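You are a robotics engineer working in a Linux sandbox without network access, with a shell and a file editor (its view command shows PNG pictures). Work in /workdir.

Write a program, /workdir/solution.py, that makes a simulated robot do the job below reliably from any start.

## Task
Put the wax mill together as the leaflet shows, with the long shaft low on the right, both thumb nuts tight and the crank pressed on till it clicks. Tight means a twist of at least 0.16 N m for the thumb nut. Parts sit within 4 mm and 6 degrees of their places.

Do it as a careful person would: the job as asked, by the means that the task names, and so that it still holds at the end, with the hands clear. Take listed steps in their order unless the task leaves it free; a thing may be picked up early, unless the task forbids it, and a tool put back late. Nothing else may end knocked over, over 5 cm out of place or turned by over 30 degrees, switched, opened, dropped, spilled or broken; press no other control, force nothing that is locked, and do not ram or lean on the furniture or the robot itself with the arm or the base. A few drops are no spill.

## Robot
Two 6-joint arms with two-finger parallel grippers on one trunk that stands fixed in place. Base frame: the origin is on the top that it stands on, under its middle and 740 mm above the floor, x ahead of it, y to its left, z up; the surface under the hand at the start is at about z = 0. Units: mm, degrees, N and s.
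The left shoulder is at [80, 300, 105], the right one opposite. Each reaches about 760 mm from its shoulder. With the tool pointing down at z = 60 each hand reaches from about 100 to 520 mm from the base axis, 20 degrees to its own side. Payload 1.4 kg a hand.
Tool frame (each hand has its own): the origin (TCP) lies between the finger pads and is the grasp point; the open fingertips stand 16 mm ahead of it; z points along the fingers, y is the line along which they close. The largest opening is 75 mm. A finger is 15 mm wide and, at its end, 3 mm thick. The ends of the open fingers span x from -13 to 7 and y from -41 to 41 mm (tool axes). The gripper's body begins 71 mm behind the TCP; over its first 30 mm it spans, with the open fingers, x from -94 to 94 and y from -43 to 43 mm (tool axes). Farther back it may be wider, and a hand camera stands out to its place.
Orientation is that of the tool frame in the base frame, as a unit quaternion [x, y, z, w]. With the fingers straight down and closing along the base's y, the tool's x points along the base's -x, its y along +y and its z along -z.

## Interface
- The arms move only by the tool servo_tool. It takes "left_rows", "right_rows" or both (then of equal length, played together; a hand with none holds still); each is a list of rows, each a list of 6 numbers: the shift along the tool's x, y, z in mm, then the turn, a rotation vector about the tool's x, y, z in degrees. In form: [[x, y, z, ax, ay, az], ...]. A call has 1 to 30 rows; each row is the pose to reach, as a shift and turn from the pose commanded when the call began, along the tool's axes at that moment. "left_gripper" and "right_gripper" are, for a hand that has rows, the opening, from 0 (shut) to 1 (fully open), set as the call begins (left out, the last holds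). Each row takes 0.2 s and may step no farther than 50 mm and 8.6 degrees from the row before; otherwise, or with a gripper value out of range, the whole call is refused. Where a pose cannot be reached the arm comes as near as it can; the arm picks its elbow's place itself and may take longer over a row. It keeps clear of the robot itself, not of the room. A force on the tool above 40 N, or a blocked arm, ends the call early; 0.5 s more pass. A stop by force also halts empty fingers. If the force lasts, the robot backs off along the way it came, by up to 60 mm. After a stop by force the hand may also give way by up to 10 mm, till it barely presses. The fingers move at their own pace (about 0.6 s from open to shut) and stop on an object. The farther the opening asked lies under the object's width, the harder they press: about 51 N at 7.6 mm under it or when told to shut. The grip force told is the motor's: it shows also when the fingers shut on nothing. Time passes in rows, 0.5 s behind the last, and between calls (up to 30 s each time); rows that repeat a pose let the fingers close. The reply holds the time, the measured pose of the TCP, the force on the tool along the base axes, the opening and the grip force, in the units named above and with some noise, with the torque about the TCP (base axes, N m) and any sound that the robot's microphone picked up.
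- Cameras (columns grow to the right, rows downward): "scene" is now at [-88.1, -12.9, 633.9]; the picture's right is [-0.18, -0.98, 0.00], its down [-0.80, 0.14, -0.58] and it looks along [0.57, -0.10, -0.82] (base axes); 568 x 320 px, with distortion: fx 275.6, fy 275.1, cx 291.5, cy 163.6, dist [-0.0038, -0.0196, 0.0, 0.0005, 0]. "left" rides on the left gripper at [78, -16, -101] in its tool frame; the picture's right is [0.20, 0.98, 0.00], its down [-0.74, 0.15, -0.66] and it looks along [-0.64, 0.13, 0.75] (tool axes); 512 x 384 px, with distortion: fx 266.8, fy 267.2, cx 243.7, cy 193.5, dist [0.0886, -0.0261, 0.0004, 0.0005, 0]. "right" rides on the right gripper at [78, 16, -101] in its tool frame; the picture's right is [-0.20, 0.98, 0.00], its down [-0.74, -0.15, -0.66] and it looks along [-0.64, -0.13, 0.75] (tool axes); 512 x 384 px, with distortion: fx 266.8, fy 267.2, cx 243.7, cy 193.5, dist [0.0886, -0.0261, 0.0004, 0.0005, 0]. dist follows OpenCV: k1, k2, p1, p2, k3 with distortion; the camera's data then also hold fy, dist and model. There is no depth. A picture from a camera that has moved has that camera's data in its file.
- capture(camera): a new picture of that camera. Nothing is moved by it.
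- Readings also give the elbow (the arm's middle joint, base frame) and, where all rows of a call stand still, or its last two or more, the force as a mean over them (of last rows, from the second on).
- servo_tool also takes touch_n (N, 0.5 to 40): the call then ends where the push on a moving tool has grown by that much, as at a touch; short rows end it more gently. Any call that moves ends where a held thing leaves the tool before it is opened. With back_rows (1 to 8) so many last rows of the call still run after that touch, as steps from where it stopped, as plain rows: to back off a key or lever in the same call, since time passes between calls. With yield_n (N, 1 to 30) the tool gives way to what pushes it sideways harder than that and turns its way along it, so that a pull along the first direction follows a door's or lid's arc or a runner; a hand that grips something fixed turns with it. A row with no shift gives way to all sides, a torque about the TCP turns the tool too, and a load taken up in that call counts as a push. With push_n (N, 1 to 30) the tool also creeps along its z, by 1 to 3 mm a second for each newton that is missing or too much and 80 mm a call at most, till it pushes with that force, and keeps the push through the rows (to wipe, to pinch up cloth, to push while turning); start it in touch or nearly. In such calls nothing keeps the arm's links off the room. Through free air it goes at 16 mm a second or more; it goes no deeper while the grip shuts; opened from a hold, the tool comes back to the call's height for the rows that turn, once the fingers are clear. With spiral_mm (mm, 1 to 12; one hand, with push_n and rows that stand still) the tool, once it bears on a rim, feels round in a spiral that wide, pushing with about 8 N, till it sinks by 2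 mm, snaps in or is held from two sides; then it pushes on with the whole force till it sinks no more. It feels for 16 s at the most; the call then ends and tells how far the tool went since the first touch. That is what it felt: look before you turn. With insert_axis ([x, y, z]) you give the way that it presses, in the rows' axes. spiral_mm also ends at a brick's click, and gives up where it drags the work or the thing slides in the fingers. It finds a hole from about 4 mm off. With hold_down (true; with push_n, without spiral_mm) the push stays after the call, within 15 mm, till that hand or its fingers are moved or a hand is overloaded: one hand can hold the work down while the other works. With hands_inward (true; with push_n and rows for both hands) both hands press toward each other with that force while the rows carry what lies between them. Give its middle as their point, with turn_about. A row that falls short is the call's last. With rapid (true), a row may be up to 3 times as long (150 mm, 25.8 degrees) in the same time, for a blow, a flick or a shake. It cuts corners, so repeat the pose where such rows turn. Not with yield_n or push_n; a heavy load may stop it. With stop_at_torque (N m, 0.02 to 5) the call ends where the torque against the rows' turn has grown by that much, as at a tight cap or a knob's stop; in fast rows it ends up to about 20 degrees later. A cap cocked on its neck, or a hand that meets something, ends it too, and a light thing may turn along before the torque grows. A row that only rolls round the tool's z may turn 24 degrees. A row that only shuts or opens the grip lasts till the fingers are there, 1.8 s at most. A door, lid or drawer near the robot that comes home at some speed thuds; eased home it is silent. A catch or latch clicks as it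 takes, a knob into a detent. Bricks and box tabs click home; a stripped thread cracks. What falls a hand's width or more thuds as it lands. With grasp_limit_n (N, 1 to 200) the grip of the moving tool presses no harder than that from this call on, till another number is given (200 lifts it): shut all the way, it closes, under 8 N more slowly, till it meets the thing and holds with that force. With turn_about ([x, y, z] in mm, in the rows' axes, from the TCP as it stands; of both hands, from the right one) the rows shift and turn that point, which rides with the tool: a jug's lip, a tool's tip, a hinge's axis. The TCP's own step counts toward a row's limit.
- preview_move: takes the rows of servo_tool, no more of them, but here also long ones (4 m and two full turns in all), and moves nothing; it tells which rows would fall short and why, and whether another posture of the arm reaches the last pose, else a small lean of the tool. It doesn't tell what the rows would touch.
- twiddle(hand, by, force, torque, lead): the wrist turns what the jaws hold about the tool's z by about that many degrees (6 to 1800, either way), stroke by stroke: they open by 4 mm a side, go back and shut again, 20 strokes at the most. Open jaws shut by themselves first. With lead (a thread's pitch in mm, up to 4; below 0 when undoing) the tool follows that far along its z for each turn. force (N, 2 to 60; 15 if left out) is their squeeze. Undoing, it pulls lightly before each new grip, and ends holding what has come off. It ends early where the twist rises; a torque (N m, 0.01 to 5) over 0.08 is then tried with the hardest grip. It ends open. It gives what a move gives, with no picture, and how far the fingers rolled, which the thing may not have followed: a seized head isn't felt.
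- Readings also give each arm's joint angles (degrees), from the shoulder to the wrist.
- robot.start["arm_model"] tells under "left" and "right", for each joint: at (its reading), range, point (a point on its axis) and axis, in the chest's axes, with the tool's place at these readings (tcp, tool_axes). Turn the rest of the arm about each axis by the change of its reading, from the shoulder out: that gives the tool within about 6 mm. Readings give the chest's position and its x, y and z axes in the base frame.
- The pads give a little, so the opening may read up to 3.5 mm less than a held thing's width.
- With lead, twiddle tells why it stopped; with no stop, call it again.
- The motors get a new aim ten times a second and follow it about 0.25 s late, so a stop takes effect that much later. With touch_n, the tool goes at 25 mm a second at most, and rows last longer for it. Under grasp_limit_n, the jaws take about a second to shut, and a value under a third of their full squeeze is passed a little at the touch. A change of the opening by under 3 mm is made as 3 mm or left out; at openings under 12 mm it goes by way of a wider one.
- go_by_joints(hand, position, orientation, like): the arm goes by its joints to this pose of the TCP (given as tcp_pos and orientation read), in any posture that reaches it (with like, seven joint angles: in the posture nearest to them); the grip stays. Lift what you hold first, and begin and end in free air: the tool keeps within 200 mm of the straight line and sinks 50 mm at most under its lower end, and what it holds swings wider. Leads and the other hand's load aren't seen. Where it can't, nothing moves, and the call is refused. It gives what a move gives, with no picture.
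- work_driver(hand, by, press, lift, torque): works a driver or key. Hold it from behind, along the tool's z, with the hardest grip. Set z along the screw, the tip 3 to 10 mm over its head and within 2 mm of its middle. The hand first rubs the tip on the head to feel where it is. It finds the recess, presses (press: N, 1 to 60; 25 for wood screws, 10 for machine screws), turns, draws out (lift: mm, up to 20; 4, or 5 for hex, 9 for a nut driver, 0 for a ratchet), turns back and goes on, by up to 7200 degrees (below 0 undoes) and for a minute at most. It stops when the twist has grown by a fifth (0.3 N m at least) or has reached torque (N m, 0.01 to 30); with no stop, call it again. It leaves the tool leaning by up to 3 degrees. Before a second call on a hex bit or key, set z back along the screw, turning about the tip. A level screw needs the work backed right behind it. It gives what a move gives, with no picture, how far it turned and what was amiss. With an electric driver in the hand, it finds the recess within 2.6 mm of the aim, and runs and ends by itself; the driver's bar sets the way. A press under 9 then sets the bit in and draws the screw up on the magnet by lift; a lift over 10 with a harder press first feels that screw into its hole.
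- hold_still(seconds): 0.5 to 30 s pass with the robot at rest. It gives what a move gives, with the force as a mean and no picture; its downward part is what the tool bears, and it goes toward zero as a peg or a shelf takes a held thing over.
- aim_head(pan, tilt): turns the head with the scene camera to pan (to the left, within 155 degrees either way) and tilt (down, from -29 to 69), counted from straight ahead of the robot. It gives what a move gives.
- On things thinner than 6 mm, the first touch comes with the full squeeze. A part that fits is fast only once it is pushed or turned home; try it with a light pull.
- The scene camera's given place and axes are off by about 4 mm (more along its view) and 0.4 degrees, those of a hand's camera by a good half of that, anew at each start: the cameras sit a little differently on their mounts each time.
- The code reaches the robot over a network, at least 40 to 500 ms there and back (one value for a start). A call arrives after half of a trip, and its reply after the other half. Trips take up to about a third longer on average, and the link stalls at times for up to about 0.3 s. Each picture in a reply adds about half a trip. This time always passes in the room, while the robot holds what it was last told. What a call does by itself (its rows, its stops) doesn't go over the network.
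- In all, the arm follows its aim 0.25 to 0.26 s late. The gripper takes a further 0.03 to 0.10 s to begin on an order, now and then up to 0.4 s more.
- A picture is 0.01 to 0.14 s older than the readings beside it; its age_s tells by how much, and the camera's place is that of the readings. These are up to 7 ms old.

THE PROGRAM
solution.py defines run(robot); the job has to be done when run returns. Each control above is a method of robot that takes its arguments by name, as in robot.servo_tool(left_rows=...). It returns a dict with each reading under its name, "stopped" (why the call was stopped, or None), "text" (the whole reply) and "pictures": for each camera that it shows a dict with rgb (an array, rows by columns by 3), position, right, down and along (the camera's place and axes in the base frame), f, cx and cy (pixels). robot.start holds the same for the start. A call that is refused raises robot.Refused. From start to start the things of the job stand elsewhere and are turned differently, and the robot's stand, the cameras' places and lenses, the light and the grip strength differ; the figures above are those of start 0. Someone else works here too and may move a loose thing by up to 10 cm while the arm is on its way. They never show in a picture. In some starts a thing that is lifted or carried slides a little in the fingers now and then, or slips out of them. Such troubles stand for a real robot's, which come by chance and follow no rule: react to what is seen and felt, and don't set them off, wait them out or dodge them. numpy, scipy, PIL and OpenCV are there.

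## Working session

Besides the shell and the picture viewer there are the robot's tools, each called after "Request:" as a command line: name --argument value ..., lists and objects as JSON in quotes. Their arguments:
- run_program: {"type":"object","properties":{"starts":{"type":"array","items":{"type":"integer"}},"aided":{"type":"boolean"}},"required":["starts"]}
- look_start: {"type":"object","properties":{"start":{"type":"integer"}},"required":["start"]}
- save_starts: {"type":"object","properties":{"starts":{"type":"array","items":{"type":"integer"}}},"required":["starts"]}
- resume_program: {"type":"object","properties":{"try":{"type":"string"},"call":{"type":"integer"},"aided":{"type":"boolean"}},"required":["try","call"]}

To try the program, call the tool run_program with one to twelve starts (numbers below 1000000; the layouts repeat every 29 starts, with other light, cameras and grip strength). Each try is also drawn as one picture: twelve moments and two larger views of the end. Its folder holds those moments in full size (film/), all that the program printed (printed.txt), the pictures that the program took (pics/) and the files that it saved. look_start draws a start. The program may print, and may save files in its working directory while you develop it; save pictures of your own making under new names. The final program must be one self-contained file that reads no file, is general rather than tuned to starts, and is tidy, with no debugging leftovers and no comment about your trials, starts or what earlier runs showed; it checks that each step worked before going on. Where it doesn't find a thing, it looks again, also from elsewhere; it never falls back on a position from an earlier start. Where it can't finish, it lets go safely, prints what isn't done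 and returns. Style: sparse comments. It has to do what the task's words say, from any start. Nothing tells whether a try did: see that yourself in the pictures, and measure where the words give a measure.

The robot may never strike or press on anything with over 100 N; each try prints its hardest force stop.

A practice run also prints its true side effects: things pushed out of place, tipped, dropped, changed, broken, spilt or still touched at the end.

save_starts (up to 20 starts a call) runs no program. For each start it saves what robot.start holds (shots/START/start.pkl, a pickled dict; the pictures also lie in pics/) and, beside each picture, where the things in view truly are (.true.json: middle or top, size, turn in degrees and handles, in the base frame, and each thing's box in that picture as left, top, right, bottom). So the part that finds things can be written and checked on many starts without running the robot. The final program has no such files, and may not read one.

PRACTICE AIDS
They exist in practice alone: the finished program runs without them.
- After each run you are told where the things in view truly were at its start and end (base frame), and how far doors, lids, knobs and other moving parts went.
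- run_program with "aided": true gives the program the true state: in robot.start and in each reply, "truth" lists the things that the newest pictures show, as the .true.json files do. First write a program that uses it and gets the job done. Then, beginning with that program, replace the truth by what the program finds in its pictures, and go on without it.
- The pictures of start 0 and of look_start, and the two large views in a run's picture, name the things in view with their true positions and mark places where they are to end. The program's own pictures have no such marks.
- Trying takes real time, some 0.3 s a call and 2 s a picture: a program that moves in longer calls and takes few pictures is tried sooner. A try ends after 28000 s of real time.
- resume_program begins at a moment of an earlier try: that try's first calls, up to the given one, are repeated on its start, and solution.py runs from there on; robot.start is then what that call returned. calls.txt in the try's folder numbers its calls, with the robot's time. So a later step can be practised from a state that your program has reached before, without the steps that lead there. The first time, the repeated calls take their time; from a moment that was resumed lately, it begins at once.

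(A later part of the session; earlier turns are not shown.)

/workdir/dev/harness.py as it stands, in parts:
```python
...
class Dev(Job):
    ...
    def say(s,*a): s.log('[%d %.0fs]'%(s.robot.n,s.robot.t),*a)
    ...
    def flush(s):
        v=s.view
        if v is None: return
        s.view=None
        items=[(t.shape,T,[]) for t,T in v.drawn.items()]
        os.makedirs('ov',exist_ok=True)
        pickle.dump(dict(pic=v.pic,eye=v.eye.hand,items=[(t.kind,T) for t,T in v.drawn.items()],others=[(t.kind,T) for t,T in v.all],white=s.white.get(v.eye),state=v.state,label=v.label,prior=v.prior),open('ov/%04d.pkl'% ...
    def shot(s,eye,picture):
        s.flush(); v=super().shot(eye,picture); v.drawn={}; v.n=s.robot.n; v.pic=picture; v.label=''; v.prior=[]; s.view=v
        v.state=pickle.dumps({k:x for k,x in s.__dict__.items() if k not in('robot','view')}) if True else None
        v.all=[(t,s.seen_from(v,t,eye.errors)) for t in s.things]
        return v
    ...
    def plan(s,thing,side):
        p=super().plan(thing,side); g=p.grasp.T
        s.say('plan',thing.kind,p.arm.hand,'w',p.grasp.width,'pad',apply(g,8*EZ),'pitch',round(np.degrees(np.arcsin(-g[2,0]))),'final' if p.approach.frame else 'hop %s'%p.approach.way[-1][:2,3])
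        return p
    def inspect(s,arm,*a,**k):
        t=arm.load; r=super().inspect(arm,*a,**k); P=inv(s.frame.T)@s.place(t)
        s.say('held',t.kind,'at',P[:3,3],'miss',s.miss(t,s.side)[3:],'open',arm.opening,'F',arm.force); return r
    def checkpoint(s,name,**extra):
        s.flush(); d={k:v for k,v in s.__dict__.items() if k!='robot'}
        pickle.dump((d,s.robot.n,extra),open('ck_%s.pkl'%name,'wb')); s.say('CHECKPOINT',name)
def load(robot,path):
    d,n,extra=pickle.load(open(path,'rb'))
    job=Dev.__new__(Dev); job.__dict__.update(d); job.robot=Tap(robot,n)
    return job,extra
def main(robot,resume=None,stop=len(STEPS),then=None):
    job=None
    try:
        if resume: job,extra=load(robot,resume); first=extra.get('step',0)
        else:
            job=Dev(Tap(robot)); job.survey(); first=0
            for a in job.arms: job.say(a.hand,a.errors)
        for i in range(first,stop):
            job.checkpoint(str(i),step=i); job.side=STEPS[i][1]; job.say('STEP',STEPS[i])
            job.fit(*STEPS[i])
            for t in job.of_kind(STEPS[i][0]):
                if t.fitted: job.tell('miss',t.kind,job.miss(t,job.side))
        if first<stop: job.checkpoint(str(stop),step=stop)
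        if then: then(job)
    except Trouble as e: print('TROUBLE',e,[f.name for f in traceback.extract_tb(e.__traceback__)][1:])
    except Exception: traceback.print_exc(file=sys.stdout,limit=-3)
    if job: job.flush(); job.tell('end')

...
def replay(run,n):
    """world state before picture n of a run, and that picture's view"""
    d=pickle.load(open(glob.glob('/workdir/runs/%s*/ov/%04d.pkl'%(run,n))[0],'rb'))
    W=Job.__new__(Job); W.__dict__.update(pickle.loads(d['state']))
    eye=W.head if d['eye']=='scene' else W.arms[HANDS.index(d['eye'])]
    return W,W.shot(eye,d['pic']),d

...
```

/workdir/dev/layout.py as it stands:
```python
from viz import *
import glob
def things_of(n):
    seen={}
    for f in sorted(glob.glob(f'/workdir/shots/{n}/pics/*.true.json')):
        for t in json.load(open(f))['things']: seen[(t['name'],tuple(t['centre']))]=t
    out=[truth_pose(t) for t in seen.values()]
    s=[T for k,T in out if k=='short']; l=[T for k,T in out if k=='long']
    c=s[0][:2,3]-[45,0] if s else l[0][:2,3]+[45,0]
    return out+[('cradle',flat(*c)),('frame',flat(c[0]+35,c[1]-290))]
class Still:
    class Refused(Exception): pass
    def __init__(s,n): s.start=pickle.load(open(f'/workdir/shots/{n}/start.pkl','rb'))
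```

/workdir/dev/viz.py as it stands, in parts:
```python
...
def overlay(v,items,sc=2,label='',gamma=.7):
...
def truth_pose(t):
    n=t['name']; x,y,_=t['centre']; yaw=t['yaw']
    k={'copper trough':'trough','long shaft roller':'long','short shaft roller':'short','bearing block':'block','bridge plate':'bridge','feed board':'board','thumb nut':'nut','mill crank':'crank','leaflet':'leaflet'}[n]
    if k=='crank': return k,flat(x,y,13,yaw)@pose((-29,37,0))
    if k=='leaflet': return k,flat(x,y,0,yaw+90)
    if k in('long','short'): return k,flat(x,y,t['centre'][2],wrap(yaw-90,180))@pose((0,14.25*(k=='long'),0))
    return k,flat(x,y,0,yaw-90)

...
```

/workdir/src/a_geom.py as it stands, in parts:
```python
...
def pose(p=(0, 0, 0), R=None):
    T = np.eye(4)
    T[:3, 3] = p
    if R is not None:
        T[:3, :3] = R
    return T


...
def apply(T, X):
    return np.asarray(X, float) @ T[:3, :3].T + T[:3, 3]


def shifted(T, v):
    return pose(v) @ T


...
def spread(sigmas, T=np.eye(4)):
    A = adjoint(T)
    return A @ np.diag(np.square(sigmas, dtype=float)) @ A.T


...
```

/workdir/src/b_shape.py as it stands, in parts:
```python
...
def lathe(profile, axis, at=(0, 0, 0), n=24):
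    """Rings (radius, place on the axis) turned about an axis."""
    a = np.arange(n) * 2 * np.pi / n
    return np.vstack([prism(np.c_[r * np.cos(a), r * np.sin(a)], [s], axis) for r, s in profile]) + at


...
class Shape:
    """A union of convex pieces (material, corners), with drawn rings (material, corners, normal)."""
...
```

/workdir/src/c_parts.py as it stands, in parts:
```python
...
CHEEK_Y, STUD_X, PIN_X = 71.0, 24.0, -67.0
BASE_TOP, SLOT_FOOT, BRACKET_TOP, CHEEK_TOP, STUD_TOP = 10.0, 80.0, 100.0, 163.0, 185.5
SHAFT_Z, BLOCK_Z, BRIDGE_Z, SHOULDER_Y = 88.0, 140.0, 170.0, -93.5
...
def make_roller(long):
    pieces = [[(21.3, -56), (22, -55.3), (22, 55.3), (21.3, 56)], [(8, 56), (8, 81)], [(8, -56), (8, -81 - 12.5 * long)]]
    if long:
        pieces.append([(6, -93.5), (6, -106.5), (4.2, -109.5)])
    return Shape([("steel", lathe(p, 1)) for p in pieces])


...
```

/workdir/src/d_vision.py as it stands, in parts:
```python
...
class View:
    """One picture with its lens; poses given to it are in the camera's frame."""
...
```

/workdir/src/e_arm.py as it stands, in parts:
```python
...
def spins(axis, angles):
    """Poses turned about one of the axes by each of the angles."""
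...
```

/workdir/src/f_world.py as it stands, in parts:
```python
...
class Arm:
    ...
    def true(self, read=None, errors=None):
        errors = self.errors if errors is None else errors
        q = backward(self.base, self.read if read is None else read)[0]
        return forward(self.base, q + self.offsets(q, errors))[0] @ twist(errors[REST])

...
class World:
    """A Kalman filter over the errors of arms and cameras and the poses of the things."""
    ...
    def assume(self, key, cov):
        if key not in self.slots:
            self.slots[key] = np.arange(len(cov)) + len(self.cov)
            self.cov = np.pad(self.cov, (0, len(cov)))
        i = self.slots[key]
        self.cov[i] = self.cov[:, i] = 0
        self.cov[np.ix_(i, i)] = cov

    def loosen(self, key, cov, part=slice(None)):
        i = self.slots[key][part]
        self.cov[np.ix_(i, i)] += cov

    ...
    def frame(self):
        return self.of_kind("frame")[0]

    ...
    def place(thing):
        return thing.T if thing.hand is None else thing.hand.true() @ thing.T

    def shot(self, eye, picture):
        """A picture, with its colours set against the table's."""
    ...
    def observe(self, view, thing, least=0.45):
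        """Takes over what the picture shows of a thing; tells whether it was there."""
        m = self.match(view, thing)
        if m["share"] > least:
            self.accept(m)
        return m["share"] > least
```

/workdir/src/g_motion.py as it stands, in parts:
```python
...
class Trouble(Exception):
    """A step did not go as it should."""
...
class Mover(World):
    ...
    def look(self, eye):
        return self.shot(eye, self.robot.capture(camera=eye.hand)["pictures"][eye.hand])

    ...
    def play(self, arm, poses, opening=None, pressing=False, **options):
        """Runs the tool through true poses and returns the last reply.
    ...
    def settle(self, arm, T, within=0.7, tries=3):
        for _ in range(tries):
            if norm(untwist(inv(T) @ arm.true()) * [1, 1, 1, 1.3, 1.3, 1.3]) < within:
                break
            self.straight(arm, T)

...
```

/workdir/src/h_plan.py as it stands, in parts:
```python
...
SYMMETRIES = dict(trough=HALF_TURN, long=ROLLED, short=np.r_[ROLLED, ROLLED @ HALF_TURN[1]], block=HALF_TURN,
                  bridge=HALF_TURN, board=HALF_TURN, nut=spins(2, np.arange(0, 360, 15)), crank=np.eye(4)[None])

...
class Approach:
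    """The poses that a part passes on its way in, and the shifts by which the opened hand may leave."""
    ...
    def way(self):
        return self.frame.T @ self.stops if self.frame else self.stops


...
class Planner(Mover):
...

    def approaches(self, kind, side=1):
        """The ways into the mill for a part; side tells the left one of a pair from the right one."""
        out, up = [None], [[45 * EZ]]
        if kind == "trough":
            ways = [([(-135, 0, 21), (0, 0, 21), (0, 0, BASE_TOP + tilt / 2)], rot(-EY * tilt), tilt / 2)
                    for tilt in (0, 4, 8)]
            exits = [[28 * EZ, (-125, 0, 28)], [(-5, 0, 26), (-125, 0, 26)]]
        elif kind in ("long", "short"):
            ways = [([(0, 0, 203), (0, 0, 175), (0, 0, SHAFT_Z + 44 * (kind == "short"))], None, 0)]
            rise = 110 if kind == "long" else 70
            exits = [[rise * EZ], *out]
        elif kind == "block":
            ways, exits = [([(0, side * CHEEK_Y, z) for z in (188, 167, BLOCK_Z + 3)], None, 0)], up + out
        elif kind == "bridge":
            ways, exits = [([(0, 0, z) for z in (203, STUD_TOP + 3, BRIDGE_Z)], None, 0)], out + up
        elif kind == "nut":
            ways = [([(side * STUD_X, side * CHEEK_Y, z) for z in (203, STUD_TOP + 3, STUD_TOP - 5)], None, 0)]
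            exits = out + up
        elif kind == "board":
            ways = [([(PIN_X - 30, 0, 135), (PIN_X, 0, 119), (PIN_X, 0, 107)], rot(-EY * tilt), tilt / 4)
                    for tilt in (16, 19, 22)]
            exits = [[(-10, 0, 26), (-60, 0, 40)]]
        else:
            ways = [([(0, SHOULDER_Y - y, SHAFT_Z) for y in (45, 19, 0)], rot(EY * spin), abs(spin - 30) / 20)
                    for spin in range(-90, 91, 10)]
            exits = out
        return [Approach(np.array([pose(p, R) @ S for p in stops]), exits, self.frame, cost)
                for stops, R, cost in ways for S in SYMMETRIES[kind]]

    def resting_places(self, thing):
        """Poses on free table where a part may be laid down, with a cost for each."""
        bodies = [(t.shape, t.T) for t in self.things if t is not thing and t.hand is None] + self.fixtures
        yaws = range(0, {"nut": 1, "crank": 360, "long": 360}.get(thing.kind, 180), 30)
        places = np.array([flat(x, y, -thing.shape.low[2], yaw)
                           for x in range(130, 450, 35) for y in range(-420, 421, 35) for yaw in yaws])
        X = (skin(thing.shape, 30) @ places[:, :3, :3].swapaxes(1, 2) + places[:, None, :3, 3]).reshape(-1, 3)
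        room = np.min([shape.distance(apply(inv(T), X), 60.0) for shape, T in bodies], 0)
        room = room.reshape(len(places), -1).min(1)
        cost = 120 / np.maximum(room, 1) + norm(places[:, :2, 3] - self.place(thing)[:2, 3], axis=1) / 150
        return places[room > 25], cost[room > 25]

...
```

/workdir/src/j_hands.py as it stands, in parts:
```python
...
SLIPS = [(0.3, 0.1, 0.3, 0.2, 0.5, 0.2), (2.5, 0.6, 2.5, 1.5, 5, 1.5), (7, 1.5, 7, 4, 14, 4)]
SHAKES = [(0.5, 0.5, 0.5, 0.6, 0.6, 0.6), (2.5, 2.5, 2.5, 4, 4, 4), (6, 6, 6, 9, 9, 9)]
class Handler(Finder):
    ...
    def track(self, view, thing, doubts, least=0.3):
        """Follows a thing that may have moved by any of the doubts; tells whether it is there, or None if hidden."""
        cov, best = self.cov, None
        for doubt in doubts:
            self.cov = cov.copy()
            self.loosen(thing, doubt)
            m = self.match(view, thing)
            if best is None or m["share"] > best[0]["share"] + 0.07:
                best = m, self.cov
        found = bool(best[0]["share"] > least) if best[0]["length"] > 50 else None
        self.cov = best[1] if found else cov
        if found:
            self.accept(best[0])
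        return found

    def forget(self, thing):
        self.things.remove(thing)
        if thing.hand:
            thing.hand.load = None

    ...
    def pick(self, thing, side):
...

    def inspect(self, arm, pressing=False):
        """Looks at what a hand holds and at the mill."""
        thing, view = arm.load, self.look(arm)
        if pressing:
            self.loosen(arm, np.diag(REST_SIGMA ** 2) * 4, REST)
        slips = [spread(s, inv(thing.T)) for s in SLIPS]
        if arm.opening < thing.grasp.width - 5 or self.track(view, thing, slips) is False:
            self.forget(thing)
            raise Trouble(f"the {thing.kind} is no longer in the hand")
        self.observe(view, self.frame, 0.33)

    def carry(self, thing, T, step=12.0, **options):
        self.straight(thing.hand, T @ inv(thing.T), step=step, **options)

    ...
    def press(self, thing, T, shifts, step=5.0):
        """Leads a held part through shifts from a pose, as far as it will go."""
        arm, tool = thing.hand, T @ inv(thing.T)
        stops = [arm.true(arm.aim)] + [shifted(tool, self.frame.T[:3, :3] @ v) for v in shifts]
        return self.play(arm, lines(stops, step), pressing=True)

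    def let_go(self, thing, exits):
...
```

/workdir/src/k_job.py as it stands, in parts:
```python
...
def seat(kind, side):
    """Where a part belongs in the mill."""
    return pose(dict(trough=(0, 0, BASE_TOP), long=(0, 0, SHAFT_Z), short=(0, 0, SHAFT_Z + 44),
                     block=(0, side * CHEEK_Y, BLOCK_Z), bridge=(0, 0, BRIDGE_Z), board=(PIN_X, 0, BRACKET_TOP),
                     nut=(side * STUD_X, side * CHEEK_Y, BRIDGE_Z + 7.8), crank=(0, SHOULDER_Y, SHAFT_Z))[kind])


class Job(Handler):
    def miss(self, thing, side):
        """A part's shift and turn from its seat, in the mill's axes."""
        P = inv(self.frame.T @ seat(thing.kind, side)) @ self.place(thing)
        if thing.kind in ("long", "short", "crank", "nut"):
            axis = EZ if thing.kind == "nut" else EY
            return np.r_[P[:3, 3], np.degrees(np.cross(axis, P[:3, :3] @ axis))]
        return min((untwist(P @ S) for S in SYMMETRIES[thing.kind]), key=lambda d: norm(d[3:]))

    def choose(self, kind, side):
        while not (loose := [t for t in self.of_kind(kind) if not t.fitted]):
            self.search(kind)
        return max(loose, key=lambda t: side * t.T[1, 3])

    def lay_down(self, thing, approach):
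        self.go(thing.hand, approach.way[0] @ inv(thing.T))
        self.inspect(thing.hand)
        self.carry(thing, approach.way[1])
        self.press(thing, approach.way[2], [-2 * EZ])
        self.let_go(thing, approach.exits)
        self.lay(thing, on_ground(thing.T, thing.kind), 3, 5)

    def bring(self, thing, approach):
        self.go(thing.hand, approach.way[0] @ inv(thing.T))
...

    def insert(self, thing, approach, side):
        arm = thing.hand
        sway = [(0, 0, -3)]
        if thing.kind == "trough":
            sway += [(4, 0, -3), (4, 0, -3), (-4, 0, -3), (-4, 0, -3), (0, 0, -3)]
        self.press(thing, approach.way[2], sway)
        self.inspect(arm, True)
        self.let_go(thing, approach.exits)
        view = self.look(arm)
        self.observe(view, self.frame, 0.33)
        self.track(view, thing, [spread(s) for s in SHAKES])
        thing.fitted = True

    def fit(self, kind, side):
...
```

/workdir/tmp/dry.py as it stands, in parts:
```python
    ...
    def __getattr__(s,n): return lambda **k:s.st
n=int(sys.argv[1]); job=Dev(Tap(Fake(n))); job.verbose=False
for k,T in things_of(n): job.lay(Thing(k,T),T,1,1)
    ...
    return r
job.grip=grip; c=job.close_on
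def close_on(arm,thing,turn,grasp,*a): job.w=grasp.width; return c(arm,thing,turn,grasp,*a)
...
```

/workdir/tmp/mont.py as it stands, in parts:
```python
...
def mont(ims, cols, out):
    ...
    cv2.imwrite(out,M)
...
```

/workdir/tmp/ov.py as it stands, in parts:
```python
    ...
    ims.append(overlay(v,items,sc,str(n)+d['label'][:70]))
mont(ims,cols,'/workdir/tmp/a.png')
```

```bash
cd /workdir; cat > tmp/t5.py <<'E'
from harness import *
from mont import mont
ims=[]
def roller(long,r,y):
    pieces = [[(21.3, -56), (22, -55.3), (22, 55.3), (21.3, 56)], [(8, y), (8, 81)], [(8, -y), (8, -81 - 12.5 * long)],[(r,56),(r,y)],[(r,-56),(r,-y)]]
    return Shape([("steel", lathe(p, 1)) for p in pieces])
d=pickle.load(open('runs/011_start0/ov/0057.pkl','rb')); v=View(d['pic']); v.tint-=d['white']
T=dict(d['items'])['long']
for r,y in ((12,58),(12,59),(12,60),(12,61),(11,59),(11,60),(11,61),(13,58),(13,59),(13,60)):
    f=v.fit(roller(1,r,y),T,spread([.5]*6)); print(r,y,f[0],round(f[2],3))
im=overlay(v,[(roller(1,12,60),T,[])],4); ims.append(im[800:,500:1400])
W,v,d=replay('011',45)
im=overlay(v,[],4); ims.append(im[800:,0:1400])
mont(ims,1,'tmp/a.png')
E
./py tmp/t5.py
```

```text
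12 58 [-0. -0. -0. -0.  0. -0.] 0.616
12 59 [-0.  0. -0. -0.  0. -0.] 0.571
12 60 [-0.  0.  0. -0.  0.  0.] 0.576
12 61 [-0.  0.  0. -0.  0. -0.] 0.59
11 59 [-0.  0.  0. -0.  0. -0.] 0.583
11 60 [-0. -0. -0.  0.  0. -0.] 0.583
11 61 [-0.  0.  0. -0.  0.  0.] 0.602
13 58 [-0.  0. -0. -0.  0.  0.] 0.603
13 59 [-0.  0. -0. -0.  0. -0.] 0.662
13 60 [-0.  0. -0. -0.  0.  0.] 0.607
```

View /workdir/tmp/a.png

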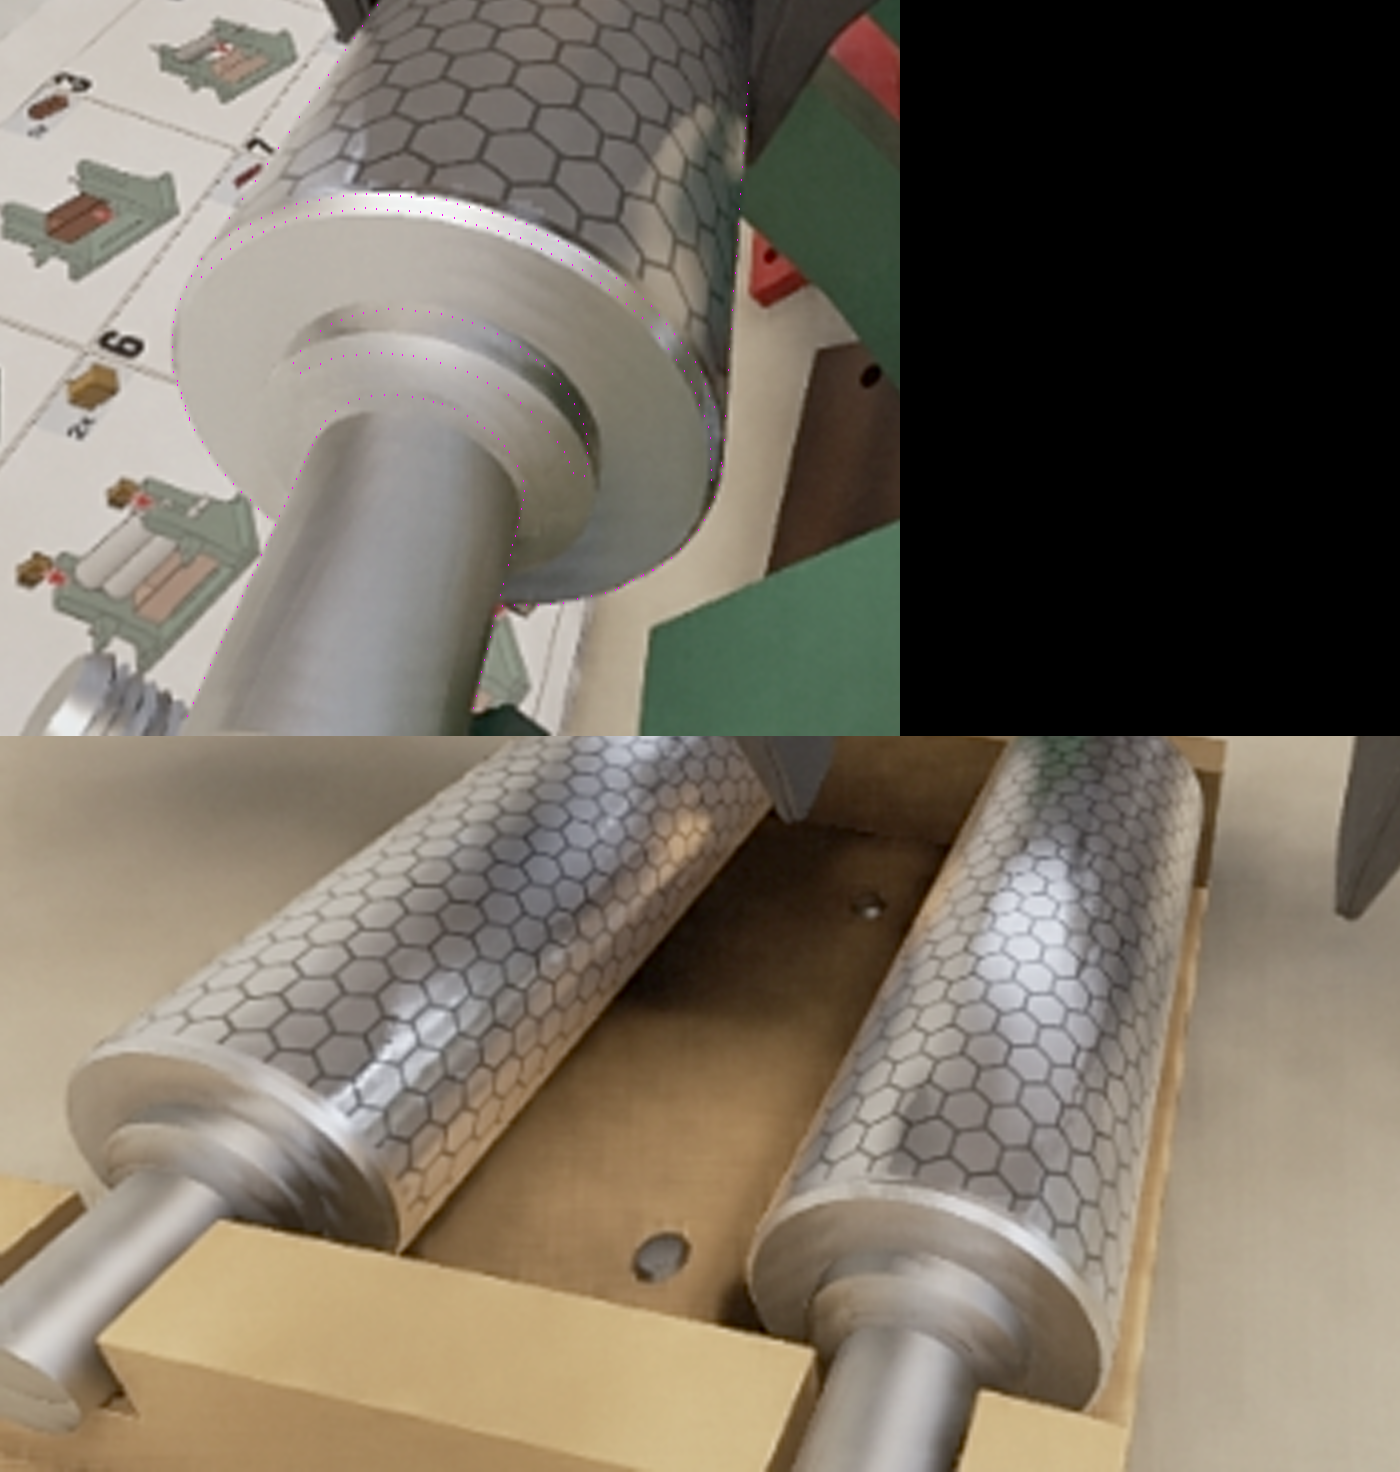

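```bash
cd /workdir; python3 - <<'E'
p='src/c_parts.py'; s=open(p).read()
s=s.replace("    pieces = [[(21.3, -56), (22, -55.3), (22, 55.3), (21.3, 56)], [(8, 56), (8, 81)], [(8, -56), (8, -81 - 12.5 * long)]]",
"    pieces = [[(21.3, -56), (22, -55.3), (22, 55.3), (21.3, 56)], [(13, 56), (13, 59)], [(13, -56), (13, -59)],\n              [(8, 59), (8, 81)], [(8, -59), (8, -81 - 12.5 * long)]]")
open(p,'w').write(s)

p='src/h_plan.py'; s=open(p).read()
a=s.index("    def approaches(self"); b=s.index("    def resting_places")
s=s[:a]+'''    def approaches(self, kind, side=1):
        """The ways into the mill for a part; side tells the left one of a pair from the right one."""
        out, up, stroke = [None], [[45 * EZ]], []
        if kind == "trough":
            ways = [([(-135, 0, 21), (0, 0, 21), (0, 0, BASE_TOP + tilt / 2)], rot(-EY * tilt), tilt / 2)
                    for tilt in (0, 4, 8)]
            exits = [[28 * EZ, (-125, 0, 28)], [(-5, 0, 26), (-125, 0, 26)]]
        elif kind in ("long", "short"):
            ways = [([(0, 0, 203), (0, 0, 175), (0, 0, SHAFT_Z + 44 * (kind == "short"))], None, 0)]
            rise = 110 if kind == "long" else 70
            exits = [[rise * EZ], *out]
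        elif kind == "block":
            ways, exits = [([(0, side * CHEEK_Y, z) for z in (188, 167, BLOCK_Z + 3)], None, 0)], up + out
        elif kind == "bridge":
            ways, exits = [([(0, 0, z) for z in (203, STUD_TOP + 3, BRIDGE_Z)], None, 0)], out + up
        elif kind == "nut":
            ways = [([(side * STUD_X, side * CHEEK_Y, z) for z in (206, STUD_TOP + 3, STUD_TOP - 3)], None, 0)]
            exits, stroke = out + up, spins(2, [-50, -100])
        elif kind == "board":
            ways = [([(PIN_X - 30, 0, 135), (PIN_X, 0, 119), (PIN_X, 0, 107)], rot(-EY * tilt), tilt / 4)
                    for tilt in (16, 19, 22)]
            exits = [[(-10, 0, 26), (-60, 0, 40)]]
        else:
            ways = [([(0, SHOULDER_Y - y, SHAFT_Z) for y in (45, 19, 0)], rot(EY * spin), abs(spin - 30) / 20)
                    for spin in range(-90, 91, 10)]
            exits = out
        ways = [([pose(p, R) for p in stops] + [pose(stops[-1]) @ T for T in stroke], cost) for stops, R, cost in ways]
        return [Approach(np.array(stops) @ S, exits, self.frame, cost) for stops, cost in ways for S in SYMMETRIES[kind]]

'''+s[b:]
s=s.replace("nut=spins(2, np.arange(0, 360, 15))","nut=spins(2, np.arange(0, 360, 10))")
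open(p,'w').write(s)

p='src/j_hands.py'; s=open(p).read()
a=s.index("    def inspect(self"); b=s.index("    def carry(")
s=s[:a]+'''    def inspect(self, arm, pressing=False):
        """Looks at what a hand holds and at the mill; tells whether the part was seen."""
        thing, view = arm.load, self.look(arm)
        if pressing:
            self.loosen(arm, np.diag(REST_SIGMA ** 2) * 2, REST)
        seen = self.track(view, thing, [spread(s, inv(thing.T)) for s in SLIPS])
        if arm.opening < thing.grasp.width - 5 or (seen is False and not pressing):
            self.forget(thing)
            raise Trouble(f"the {thing.kind} is no longer held as it was")
        self.observe(view, self.frame, 0.33)
        return seen

'''+s[b:]
s=s.replace('''if best[0]["length"] > 50 else None''','''if best[0]["length"] > 80 else None''')
open(p,'w').write(s)

p='src/k_job.py'; s=open(p).read()
a=s.index("    def insert(self")
s=s[:a]+'''    def check(self, arm, thing):
        view = self.look(arm)
        self.observe(view, self.frame, 0.33)
        return self.track(view, thing, [spread(s) for s in SHAKES])

    def insert(self, thing, approach, side):
        arm = thing.hand
        sway = [(0, 0, -4)]
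        if thing.kind == "trough":
            sway += [(4, 0, -4), (4, 0, -4), (-4, 0, -4), (-4, 0, -4), (0, 0, -4)]
        if thing.kind in ("bridge", "board"):
            self.press(thing, approach.way[1], [(0, 0, -8)], 3)
            self.inspect(arm, True)
        self.press(thing, approach.way[2], sway, 8 if thing.kind in ("long", "short") else 5)
        self.inspect(arm, True)
        self.let_go(thing, approach.exits)
        self.check(arm, thing)
        thing.fitted = True

    def screw_on(self, thing, approach, side):
        arm = thing.hand
        self.press(thing, approach.way[2], [(0, 0, -1)], 2)
        self.inspect(arm, True)
        grip = inv(thing.T)
        for n in range(self.strokes):
            S = self.frame.T @ seat("nut", side)
            z = self.miss(thing, side)[2]
            base = S @ pose((z - 2) * EZ) @ pose(R=inv(self.frame.T)[:3, :3] @ approach.way[2][:3, :3])
            arc = base @ spins(2, np.linspace(0, -100, 14)[1:]) @ grip
            self.play(arm, arc, pressing=True)
            self.inspect(arm, True)
            thing.T, thing.hand, arm.load = self.place(thing), None, None
            self.assume(thing, spread([1, 1, 1, 1, 1, 1]))
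            self.grip(arm, 44)
            back = shifted(base, 2 * EZ) @ spins(2, np.linspace(-100, 0, 14)[1:]) @ grip
            self.play(arm, back, pressing=True)
            self.check(arm, thing)
            self.say("nut", self.miss(thing, side))
            self.settle(arm, S @ pose(self.miss(thing, side)[2] * EZ) @ pose(R=inv(S)[:3, :3] @ base[:3, :3]) @ grip, 1.2, 1)
            self.grip(arm, 0)
            T = inv(arm.true()) @ thing.T
            thing.T, thing.hand, arm.load = pose(T[:3, 3], inv(grip)[:3, :3]), arm, thing
            self.assume(thing, spread([1, 0.5, 1, 1, 2, 1], inv(thing.T)))
        self.let_go(thing, approach.exits)
        self.check(arm, thing)
        thing.fitted = True

    def press_on(self, thing, approach, side):
        arm = thing.hand
        self.press(thing, approach.way[1], [(0, 8, 0)], 3)
        self.inspect(arm, True)
        for y in (0, 6, 12):
            self.press(thing, approach.way[2], [(0, y, 0)], 3)
            self.inspect(arm, True)
        self.let_go(thing, approach.exits)
        self.check(arm, thing)
        thing.fitted = True

    strokes = 3

    def fit(self, kind, side):
        for _ in range(4):
            thing = self.choose(kind, side)
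            self.pick(thing, side)
            approach = self.plan(thing, side).approach
            if approach.frame:
                self.bring(thing, approach)
                self.checkpoint(f"{kind}{side}", thing=thing, approach=approach, side=side)
                return dict(nut=self.screw_on, crank=self.press_on).get(kind, self.insert)(thing, approach, side)
            self.lay_down(thing, approach)
'''
open(p,'w').write(s)
p='dev/harness.py'; s=open(p).read()
s=s.replace("pickle.dump((d,s.robot.n,extra),open('ck_%s.pkl'%name,'wb'))","pickle.dump((d,s.robot.n,dict(extra,step=getattr(s,'step',0))),open('ck_%s.pkl'%name,'wb'))")
s=s.replace("job.checkpoint(str(i),step=i);","job.step=i; job.checkpoint(str(i));").replace("if first<stop: job.checkpoint(str(stop),step=stop)","if first<stop: job.step=stop; job.checkpoint(str(stop))")
open(p,'w').write(s)
E
./py tmp/dry.py 5 10 2>&1 | tail; tail -30 tmp/dry/log.txt; rm tmp/dry/log.txt; cat > solution.py <<'E'
import sys; sys.path.insert(0,'/workdir/dev')
from harness import *
def run(robot): main(robot,stop=7)
E
```

```text
                       ~~~~~~~~~~~~~^^^
  File "/workdir/src/j_hands.py", line 29, in calibrate
    view = self.look(arm)
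  File "/workdir/src/g_motion.py", line 73, in look
    return self.shot(eye, self.robot.capture(camera=eye.hand)["pictures"][eye.hand])
           ~~~~~~~~~^^^^^^^^^^^^^^^^^^^^^^^^^^^^^^^^^^^^^^^^^^^^^^^^^^^^^^^^^^^^^^^^
  File "/workdir/dev/harness.py", line 44, in shot
    v.state=pickle.dumps({k:x for k,x in s.__dict__.items() if k not in('robot','view')}) if True else None
            ~~~~~~~~~~~~^^^^^^^^^^^^^^^^^^^^^^^^^^^^^^^^^^^^^^^^^^^^^^^^^^^^^^^^^^^^^^^^^
_pickle.PicklingError: Can't pickle <function <lambda> at 0x7faccebd1580>: attribute lookup <lambda> on __main__ failed
tail: cannot open 'tmp/dry/log.txt' for reading: No such file or directory
rm: cannot remove 'tmp/dry/log.txt': No such file or directory
```

```bash
cd /workdir; python3 - <<'E'
p='tmp/dry.py'; s=open(p).read()
s=s.replace("job.verbose=False","job.verbose=False; job.shot=lambda e,p:World.shot(job,e,p); job.match=lambda *a:dict(share=0); job.checkpoint=lambda *a,**k:None")
s=s.replace("job.grip=grip;","job.grip=grip; job.w=0;")
open(p,'w').write(s)
E
./py tmp/dry.py 5 10 2>&1 | tail; tail -32 tmp/dry/log.txt; rm tmp/dry/log.txt
```

```text
[146 196s] held nut at [ 24.   71.  177.5] miss [ 0.  0. -0.] open 30 F [-0.4 -0.4  0.4]
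[149 199s] nut [ 0.  -0.  -0.3  0.   0.  -0. ]
[153 204s] held nut at [ 24.   71.  175.5] miss [ 0.  0. -0.] open 30 F [-0.4 -0.4  0.4]
[156 208s] nut [ 0.  -0.  -2.3  0.   0.  -0. ]
[162 212s] plan nut right w 30 pad [ 0.   0.  12.5] pitch 40 final
[168 220s] held nut at [-102. -414.   30.] miss [-0.  0.  0.] open 30 F [-0.5  0.7 -0.9]
[168 220s] plan nut right w 30 pad [-1.   0.  13.6] pitch 40 final
[170 225s] held nut at [-24. -71. 206.] miss [-0.  0.  0.] open 30 F [-0.5  0.7 -0.9]
[172 226s] held nut at [-24.  -71.  188.5] miss [-0.  0.  0.] open 30 F [-0.5  0.7 -0.9]
[174 227s] held nut at [-24.  -71.  181.5] miss [-0.  0.  0.] open 30 F [-0.5  0.7 -0.9]
[176 230s] held nut at [-24.  -71.  179.5] miss [-0.  0.  0.] open 30 F [-0.5  0.7 -0.9]
[179 234s] nut [ 0.   0.   1.7 -0.   0.   0. ]
[183 239s] held nut at [-24.  -71.  177.5] miss [-0.  0.  0.] open 30 F [-0.5  0.7 -0.9]
[186 243s] nut [ 0.   0.  -0.3 -0.   0.   0. ]
[190 247s] held nut at [-24.  -71.  175.5] miss [-0.  0.  0.] open 30 F [-0.5  0.7 -0.9]
[193 251s] nut [ 0.   0.  -2.3 -0.   0.   0. ]
[199 255s] plan board left w 48 pad [ 0.  0. 12.] pitch 20 final
[205 266s] held board at [124.9  54.1  29.7] miss [  0.   0. -20.] open 48 F [-0.4 -0.4  0.4]
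[205 266s] plan board left w 48 pad [-0.  -0.5 13.4] pitch 20 final
[208 274s] held board at [-97.  -0. 135.] miss [  0. -16.  -0.] open 48 F [-0.4 -0.4  0.4]
[210 275s] held board at [-67.   0. 119.] miss [  0. -16.  -0.] open 48 F [-0.4 -0.4  0.4]
[212 276s] held board at [-67.   0. 111.] miss [  0. -16.  -0.] open 48 F [-0.4 -0.4  0.4]
[214 277s] held board at [-67.   0. 103.] miss [  0. -16.  -0.] open 48 F [-0.4 -0.4  0.4]
[218 280s] plan crank right w 26 pad [ 57.7 -42.    0. ] pitch 25 final
[224 291s] held crank at [ -18.3 -276.5   42.8] miss [-0.  0. -3.] open 26 F [-0.5  0.7 -0.9]
[224 291s] plan crank right w 26 pad [ 57.7 -42.6   1.4] pitch 25 final
[226 292s] held crank at [  -0.  -138.5   88. ] miss [-0.  0.  0.] open 26 F [-0.5  0.7 -0.9]
[228 294s] held crank at [  -0.  -112.5   88. ] miss [-0.  0.  0.] open 26 F [-0.5  0.7 -0.9]
[230 295s] held crank at [  -0.  -104.5   88. ] miss [-0.  0.  0.] open 26 F [-0.5  0.7 -0.9]
[232 296s] held crank at [ -0.  -93.5  88. ] miss [-0.  0.  0.] open 26 F [-0.5  0.7 -0.9]
[234 297s] held crank at [ -0.  -87.5  88. ] miss [-0.  0.  0.] open 26 F [-0.5  0.7 -0.9]
[236 298s] held crank at [ -0.  -81.5  88. ] miss [-0.  0.  0.] open 26 F [-0.5  0.7 -0.9]
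```

```bash
cd /workdir; python3 - <<'E'
p='dev/harness.py'; s=open(p).read()
s=s.replace("white=s.white.get(v.eye),","white=s.white.get(v.eye),truth=v.truth,")
s=s.replace("v.drawn={};","v.drawn={}; v.truth=s.robot.truth;")
s=s.replace("'open',arm.opening,'F',arm.force); return r","'TRUE',s.true_of(t)); return r")
s=s.replace("    def checkpoint(s","""    def true_of(s,t):
        tr=s.robot.truth
        if not tr: return ''
        tr=tr['things'] if isinstance(tr,dict) else tr
        c=apply(s.place(t),(t.shape.low+t.shape.high)/2)
        near=[x for x in tr if truth_pose(x)[0]==t.kind]
        if not near: return '-'
        x=min(near,key=lambda x:norm(c-x['centre'])); F=s.frame.T[:3,3]; F0=np.array([round((F[0]+2)/50)*50-2,round(F[1]/50)*50,0])
        return '%s yaw %s err %s'%(np.array(x['centre'])-F0,x['yaw'],(c-F)-(np.array(x['centre'])-F0))
    def check(s,arm,t):
        r=super().check(arm,t); s.say('check',t.kind,r,s.miss(t,s.side),'TRUE',s.true_of(t)); return r
    def checkpoint(s""")
open(p,'w').write(s)
E
python3 -c "
import json; print(json.load(open('/workdir/shots/0/pics/000_scene.true.json'))['things'][0])"
```

```text
{'name': 'copper trough', 'centre': [485.0, 151.0, 23.0], 'size': [116.0, 58.0, 46.0], 'yaw': 81.0, 'tilt': 0, 'foot_top_z': [0.0, 46.0], 'box': [175, 122, 223, 149]}
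```

Request:
run_program --starts '[0,2,5,10,11,18]' --aided true

```text
start 0: the program ran to its end; ended at 372 s after 255 calls; force stops 0; side effects: none; picture: runs/012_start0/film.png
truly, at the start (base frame, mm): copper trough middle [485.0, 151.0, 23.0], turned 81.0 degrees; long shaft roller middle [268.0, 225.0, 30.0], turned 90.0 degrees; short shaft roller middle [358.0, 240.0, 30.0], turned -90.0 degrees; bearing block middle [258.0, -195.0, 15.0], turned -16.0 degrees; bearing block middle [189.0, 30.0, 15.0], turned 56.0 degrees; bridge plate middle [447.0, -315.0, 14.0], turned 89.0 degrees; feed board middle [451.0, -98.0, 6.0], turned -106.0 degrees; thumb nut middle [344.0, -466.0, 9.0], turned -66.0 degrees; mill crank middle [311.0, -293.0, 13.0], turned -27.0 degrees; leaflet middle [634.0, -271.0, 133.0], turned -95.0 degrees
truly, at the end (base frame, mm): copper trough middle [347.0, -50.0, 35.0], turned 90.0 degrees; long shaft roller middle [348.0, -65.0, 90.0], turned -180.0 degrees; short shaft roller middle [348.0, -51.0, 134.0], turned -180.0 degrees; bearing block middle [348.0, -121.0, 157.0], turned -90.0 degrees; bearing block middle [348.0, 21.0, 157.0], turned 90.0 degrees; bridge plate middle [347.0, -49.0, 186.0], turned 90.0 degrees; feed board middle [451.0, -98.0, 6.0], turned -106.0 degrees; thumb nut middle [635.0, -32.0, 9.0], turned 37.0 degrees; thumb nut middle [260.0, -481.0, 9.0], turned -122.0 degrees; mill crank middle [311.0, -293.0, 13.0], turned -27.0 degrees; leaflet middle [634.0, -271.0, 133.0], turned -95.0 degrees
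[55 103s] miss trough [ 1.2 -0.5  2.5 -0.1 -4.1 -0.2]
[86 146s] miss long [-0.4  0.3  0.6  0.5 -0.   0.2]
[110 181s] miss short [ 0.3  0.7  1.  -0.1  0.   0.2]
[179 266s] miss block [ 2.3  0.6 -1.4 -0.  -1.5 -0.6]
[204 300s] miss block [ 2.4 -0.5 -1.8 -0.  -1.1 -0.3]
[204 300s] miss block [  2.1 142.5  -1.3  -0.   -1.5  -0.6]
[232 334s] miss bridge [ 0.6  0.6 -0.4  0.2 -1.2  0.2]
TROUBLE the nut is no longer held as it was ['fit', 'screw_on', 'inspect', 'inspect']
[255 371s] end

start 2: the program ran to its end; ended at 196 s after 122 calls; force stops 1, the hardest at 43 N; side effects: none; picture: runs/012_start2/film.png
truly, at the start (base frame, mm): copper trough middle [484.0, 143.0, 23.0], turned 6.0 degrees; long shaft roller middle [268.0, 325.0, 30.0], turned 90.0 degrees; short shaft roller middle [358.0, 340.0, 30.0], turned -90.0 degrees; bearing block middle [163.0, -45.0, 15.0], turned 34.0 degrees; bridge plate middle [440.0, -223.0, 14.0], turned 84.0 degrees; feed board middle [207.0, 85.0, 6.0], turned -114.0 degrees; thumb nut middle [159.0, -271.0, 9.0], turned 71.0 degrees; mill crank middle [276.0, -176.0, 13.0], turned 24.0 degrees; leaflet middle [631.0, -143.0, 133.0], turned -89.0 degrees
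truly, at the end (base frame, mm): copper trough middle [337.0, 52.0, 39.0], turned -87.0 degrees; long shaft roller middle [348.0, 35.0, 90.0], turned 0.0 degrees; short shaft roller middle [348.0, 49.0, 134.0], turned 180.0 degrees; bearing block middle [461.0, -35.0, 15.0], turned 8.0 degrees; bearing block middle [163.0, -45.0, 15.0], turned 34.0 degrees; bridge plate middle [440.0, -223.0, 14.0], turned 84.0 degrees; feed board middle [207.0, 85.0, 6.0], turned -114.0 degrees; thumb nut middle [159.0, -271.0, 9.0], turned 71.0 degrees; thumb nut middle [233.0, -442.0, 9.0], turned 106.0 degrees; mill crank middle [276.0, -176.0, 13.0], turned 24.0 degrees; leaflet middle [631.0, -143.0, 133.0], turned -89.0 degrees
  ! 62 110.9 servo_tool left_rows=10 | [309.4, 52.0, 65.6] F[-2.7, 0.4, -0.3] M[0.0, 0.12, 0.02] o2.5 g53 left joints allow a turn about the tool's z of: [70.0, -170.0] stops so far: 1, the hardest at 43 N stopped in row 4 (left hand): the force on the tool passed its limit at 43 N (the readings are from 
[67 117s] miss trough [-14.3   2.9   5.3   0.3   6.7   2.9]
[95 157s] miss long [-1.  -1.9  2.9 -0.8  0.  -0.5]
[122 196s] miss short [-2.3  0.5  5.4 -6.2  0.  -2.3]
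TROUBLE no grasp was found for the block ['fit', 'pick', 'plan', 'plan']
[122 196s] end

start 5: the program ran to its end; ended at 218 s after 115 calls; force stops 1, the hardest at 41 N; side effects: none; picture: runs/012_start5/film.png
truly, at the start (base frame, mm): copper trough middle [508.0, 269.0, 23.0], turned 20.0 degrees; long shaft roller middle [268.0, 325.0, 30.0], turned 90.0 degrees; short shaft roller middle [358.0, 340.0, 30.0], turned -90.0 degrees; bearing block middle [179.0, -143.0, 15.0], turned -147.0 degrees; bearing block middle [352.0, -87.0, 15.0], turned -50.0 degrees; bridge plate middle [453.0, -223.0, 14.0], turned -91.0 degrees; feed board middle [473.0, 104.0, 6.0], turned -110.0 degrees; thumb nut middle [180.0, -276.0, 9.0], turned -103.0 degrees; thumb nut middle [246.0, -364.0, 9.0], turned 162.0 degrees; mill crank middle [357.0, -265.0, 13.0], turned -3.0 degrees; leaflet middle [652.0, -191.0, 133.0], turned -89.0 degrees
truly, at the end (base frame, mm): copper trough middle [344.0, 54.0, 38.0], turned -89.0 degrees; long shaft roller middle [348.0, 36.0, 90.0], turned 180.0 degrees; short shaft roller middle [348.0, 50.0, 134.0], turned -180.0 degrees; bearing block middle [179.0, -143.0, 15.0], turned -147.0 degrees; bearing block middle [352.0, -87.0, 15.0], turned -50.0 degrees; bridge plate middle [453.0, -223.0, 14.0], turned -91.0 degrees; feed board middle [473.0, 104.0, 6.0], turned -110.0 degrees; thumb nut middle [180.0, -276.0, 9.0], turned -103.0 degrees; thumb nut middle [246.0, -364.0, 9.0], turned 162.0 degrees; mill crank middle [357.0, -265.0, 13.0], turned -3.0 degrees; leaflet middle [652.0, -191.0, 133.0], turned -89.0 degrees
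[50 103s] miss trough [-5.4  2.2  3.1  0.8  6.3  1.4]
  ! 72 141.9 servo_tool left_rows=1 left_gripper=0.6933333333333334 | [344.5, 58.7, 97.7] F[-4.2, 1.0, 1.4] M[-0.06, -0.08, -0.12] o52.4 g0 left joints allow a turn about the tool's z of: [70.0, -170.0] stops so far: 1, the hardest at 41 N stopped in row 1 (left hand): the force on the tool passed its limit at 41 N (the readings are from 
[74 144s] miss long [ 0.8  1.  -0.1 -0.7  0.  -0.5]
[100 189s] miss short [ 0.3  1.   0.8 -0.2  0.   0.2]
TROUBLE the block did not stay put ['fit', 'pick']
[115 217s] end

start 10: the program ran to its end; ended at 221 s after 136 calls; force stops 1, the hardest at 43 N; side effects: none; picture: runs/012_start10/film.png
truly, at the start (base frame, mm): copper trough middle [463.0, 158.0, 23.0], turned 66.0 degrees; long shaft roller middle [268.0, 325.0, 30.0], turned 90.0 degrees; short shaft roller middle [358.0, 340.0, 30.0], turned -90.0 degrees; bearing block middle [466.0, -18.0, 15.0], turned -35.0 degrees; bearing block middle [420.0, -361.0, 15.0], turned 6.0 degrees; bridge plate middle [429.0, -216.0, 14.0], turned -92.0 degrees; feed board middle [148.0, 19.0, 6.0], turned -50.0 degrees; thumb nut middle [218.0, -314.0, 9.0], turned 130.0 degrees; thumb nut middle [272.0, -375.0, 9.0], turned 90.0 degrees; mill crank middle [258.0, -229.0, 13.0], turned 16.0 degrees; leaflet middle [578.0, -272.0, 133.0], turned -90.0 degrees
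truly, at the end (base frame, mm): copper trough middle [334.0, 53.0, 39.0], turned -89.0 degrees; long shaft roller middle [348.0, 35.0, 90.0], turned -180.0 degrees; short shaft roller middle [348.0, 50.0, 134.0], turned 180.0 degrees; bearing block middle [463.0, -19.0, 15.0], turned -36.0 degrees; bearing block middle [420.0, -361.0, 15.0], turned 6.0 degrees; bridge plate middle [429.0, -216.0, 14.0], turned -92.0 degrees; feed board middle [148.0, 19.0, 6.0], turned -50.0 degrees; thumb nut middle [218.0, -314.0, 9.0], turned 130.0 degrees; thumb nut middle [272.0, -375.0, 9.0], turned 90.0 degrees; mill crank middle [258.0, -229.0, 13.0], turned 16.0 degrees; leaflet middle [578.0, -272.0, 133.0], turned -90.0 degrees
  ! 60 105.7 servo_tool left_rows=9 | [306.5, 54.5, 64.4] F[-3.2, -0.6, 9.2] M[0.11, 0.16, 0.03] o2.7 g52 left joints allow a turn about the tool's z of: [70.0, -170.0] stops so far: 1, the hardest at 43 N stopped in row 5 (left hand): the force on the tool passed its limit at 43 N (the readings are from 
[65 112s] miss trough [-16.4   1.5   4.2   0.6   7.7   1.6]
[104 169s] miss long [ 0.3 -0.   0.6  0.1 -0.   0. ]
[128 205s] miss short [  0.8 -18.9  -0.5  -1.    0.   -0.1]
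  ! 136 221.0 servo_tool right_rows=3 | [465.1, -19.3, 62.3] F[2.4, 1.8, -0.1] M[0.03, -0.02, 0.0] o0.0 g40 right joints allow a turn about the tool's z of: [140.0, -100.0] stops so far: 1, the hardest at 43 N stopped in row 3 (right hand): the held thing left the tool; the commanded pose is now the measure
TROUBLE the right arm was stopped: stopped in row 3 (right hand): the held thing left the tool; the commanded pose is now the measured one ['fit', 'pick', 'close_on', 'straight', 'run_free']
[136 221s] end

start 11: the program ran to its end; ended at 470 s after 256 calls; force stops 0; side effects: none; picture: runs/012_start11/film.png
truly, at the start (base frame, mm): copper trough middle [468.0, 245.0, 23.0], turned -109.0 degrees; long shaft roller middle [218.0, 375.0, 30.0], turned 90.0 degrees; short shaft roller middle [308.0, 390.0, 30.0], turned -90.0 degrees; bearing block middle [271.0, -78.0, 15.0], turned -38.0 degrees; bearing block middle [283.0, -284.0, 15.0], turned 89.0 degrees; bridge plate middle [411.0, -283.0, 14.0], turned -104.0 degrees; feed board middle [434.0, 23.0, 6.0], turned -96.0 degrees; thumb nut middle [196.0, -107.0, 9.0], turned 78.0 degrees; thumb nut middle [135.0, -197.0, 9.0], turned 16.0 degrees; mill crank middle [288.0, -203.0, 13.0], turned 13.0 degrees; leaflet middle [595.0, -143.0, 133.0], turned -94.0 degrees
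truly, at the end (base frame, mm): copper trough middle [290.0, 102.0, 38.0], turned 91.0 degrees; long shaft roller middle [298.0, 86.0, 90.0], turned -180.0 degrees; short shaft roller middle [298.0, 101.0, 134.0], turned -180.0 degrees; bridge plate middle [298.0, 101.0, 186.0], turned -90.0 degrees; feed board middle [434.0, 23.0, 6.0], turned -96.0 degrees; thumb nut middle [322.0, 171.0, 195.0], turned -133.0 degrees; thumb nut middle [135.0, -197.0, 9.0], turned 16.0 degrees; mill crank middle [288.0, -203.0, 13.0], turned 13.0 degrees; leaflet middle [595.0, -143.0, 133.0], turned -94.0 degrees
[47 96s] miss trough [-10.2   0.6   3.4   1.1   7.    2. ]
[90 182s] miss long [-0.1 -0.2  0.   0.7  0.  -0.3]
[115 225s] miss short [ 0.8  0.5 -0.5  0.2 -0.   0.5]
[152 290s] miss block [ 1.3 -0.  -1.  -0.4 -1.5  0. ]
[189 354s] miss block [ 2.4 -0.6 -0.8 -0.3 -2.8 -0.5]
[189 354s] miss block [  1.2 141.9  -0.9  -0.4  -1.5   0. ]
[216 396s] miss bridge [ 0.7  1.5  0.3 -0.7 -0.4 -0. ]
[256 470s] miss nut [-1.8 -0.9  6.8  0.3  0.1 -0. ]
[256 470s] end

start 18: the program ran to its end; ended at 222 s after 158 calls; force stops 0; side effects: none; picture: runs/012_start18/film.png
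truly, at the start (base frame, mm): copper trough middle [584.0, 216.0, 23.0], turned -150.0 degrees; long shaft roller middle [268.0, 325.0, 30.0], turned 90.0 degrees; short shaft roller middle [358.0, 340.0, 30.0], turned -90.0 degrees; bearing block middle [205.0, 141.0, 15.0], turned -97.0 degrees; bearing block middle [135.0, -463.0, 15.0], turned -117.0 degrees; bridge plate middle [441.0, -202.0, 14.0], turned -94.0 degrees; feed board middle [134.0, 29.0, 6.0], turned 98.0 degrees; thumb nut middle [84.0, -178.0, 9.0], turned -115.0 degrees; thumb nut middle [391.0, -426.0, 9.0], turned 123.0 degrees; mill crank middle [309.0, -233.0, 13.0], turned 3.0 degrees; leaflet middle [624.0, -239.0, 133.0], turned -98.0 degrees
truly, at the end (base frame, mm): copper trough middle [347.0, 53.0, 35.0], turned 90.0 degrees; long shaft roller middle [348.0, 35.0, 90.0], turned 180.0 degrees; short shaft roller middle [348.0, 50.0, 134.0], turned 180.0 degrees; bearing block middle [348.0, 121.0, 157.0], turned -90.0 degrees; bearing block middle [314.0, -443.0, 14.0], turned -117.0 degrees; bridge plate middle [441.0, -202.0, 14.0], turned -94.0 degrees; feed board middle [134.0, 29.0, 6.0], turned 98.0 degrees; thumb nut middle [84.0, -178.0, 9.0], turned -115.0 degrees; thumb nut middle [391.0, -426.0, 9.0], turned 123.0 degrees; mill crank middle [309.0, -233.0, 13.0], turned 3.0 degrees; leaflet middle [624.0, -239.0, 133.0], turned -98.0 degrees
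[46 80s] miss trough [-1.7  1.6 -0.5  1.9  1.5  3.1]
[87 132s] miss long [ 0.9 -1.6  2.3 -0.2  0.   0.2]
[113 168s] miss short [ 0.8 -0.3 -0.1  0.3 -0.   0.7]
[133 190s] miss block [ 2.4  0.3 -1.6  0.4 -2.5 -0.2]
  ! 158 221.8 servo_tool right_rows=7 | [386.5, -385.8, 66.8] F[1.5, 0.3, 1.5] M[0.0, 0.05, -0.01] o0.0 g34 right joints allow a turn about the tool's z of: [120.0, -120.0] stopped in row 4 (right hand): the held thing left the tool; the commanded pose is now the measured one
TROUBLE the right arm was stopped: stopped in row 4 (right hand): the held thing left the tool; the commanded pose is now the measured one ['fit', 'lay_down', 'go', 'travel', 'run_free']
[158 222s] end
```

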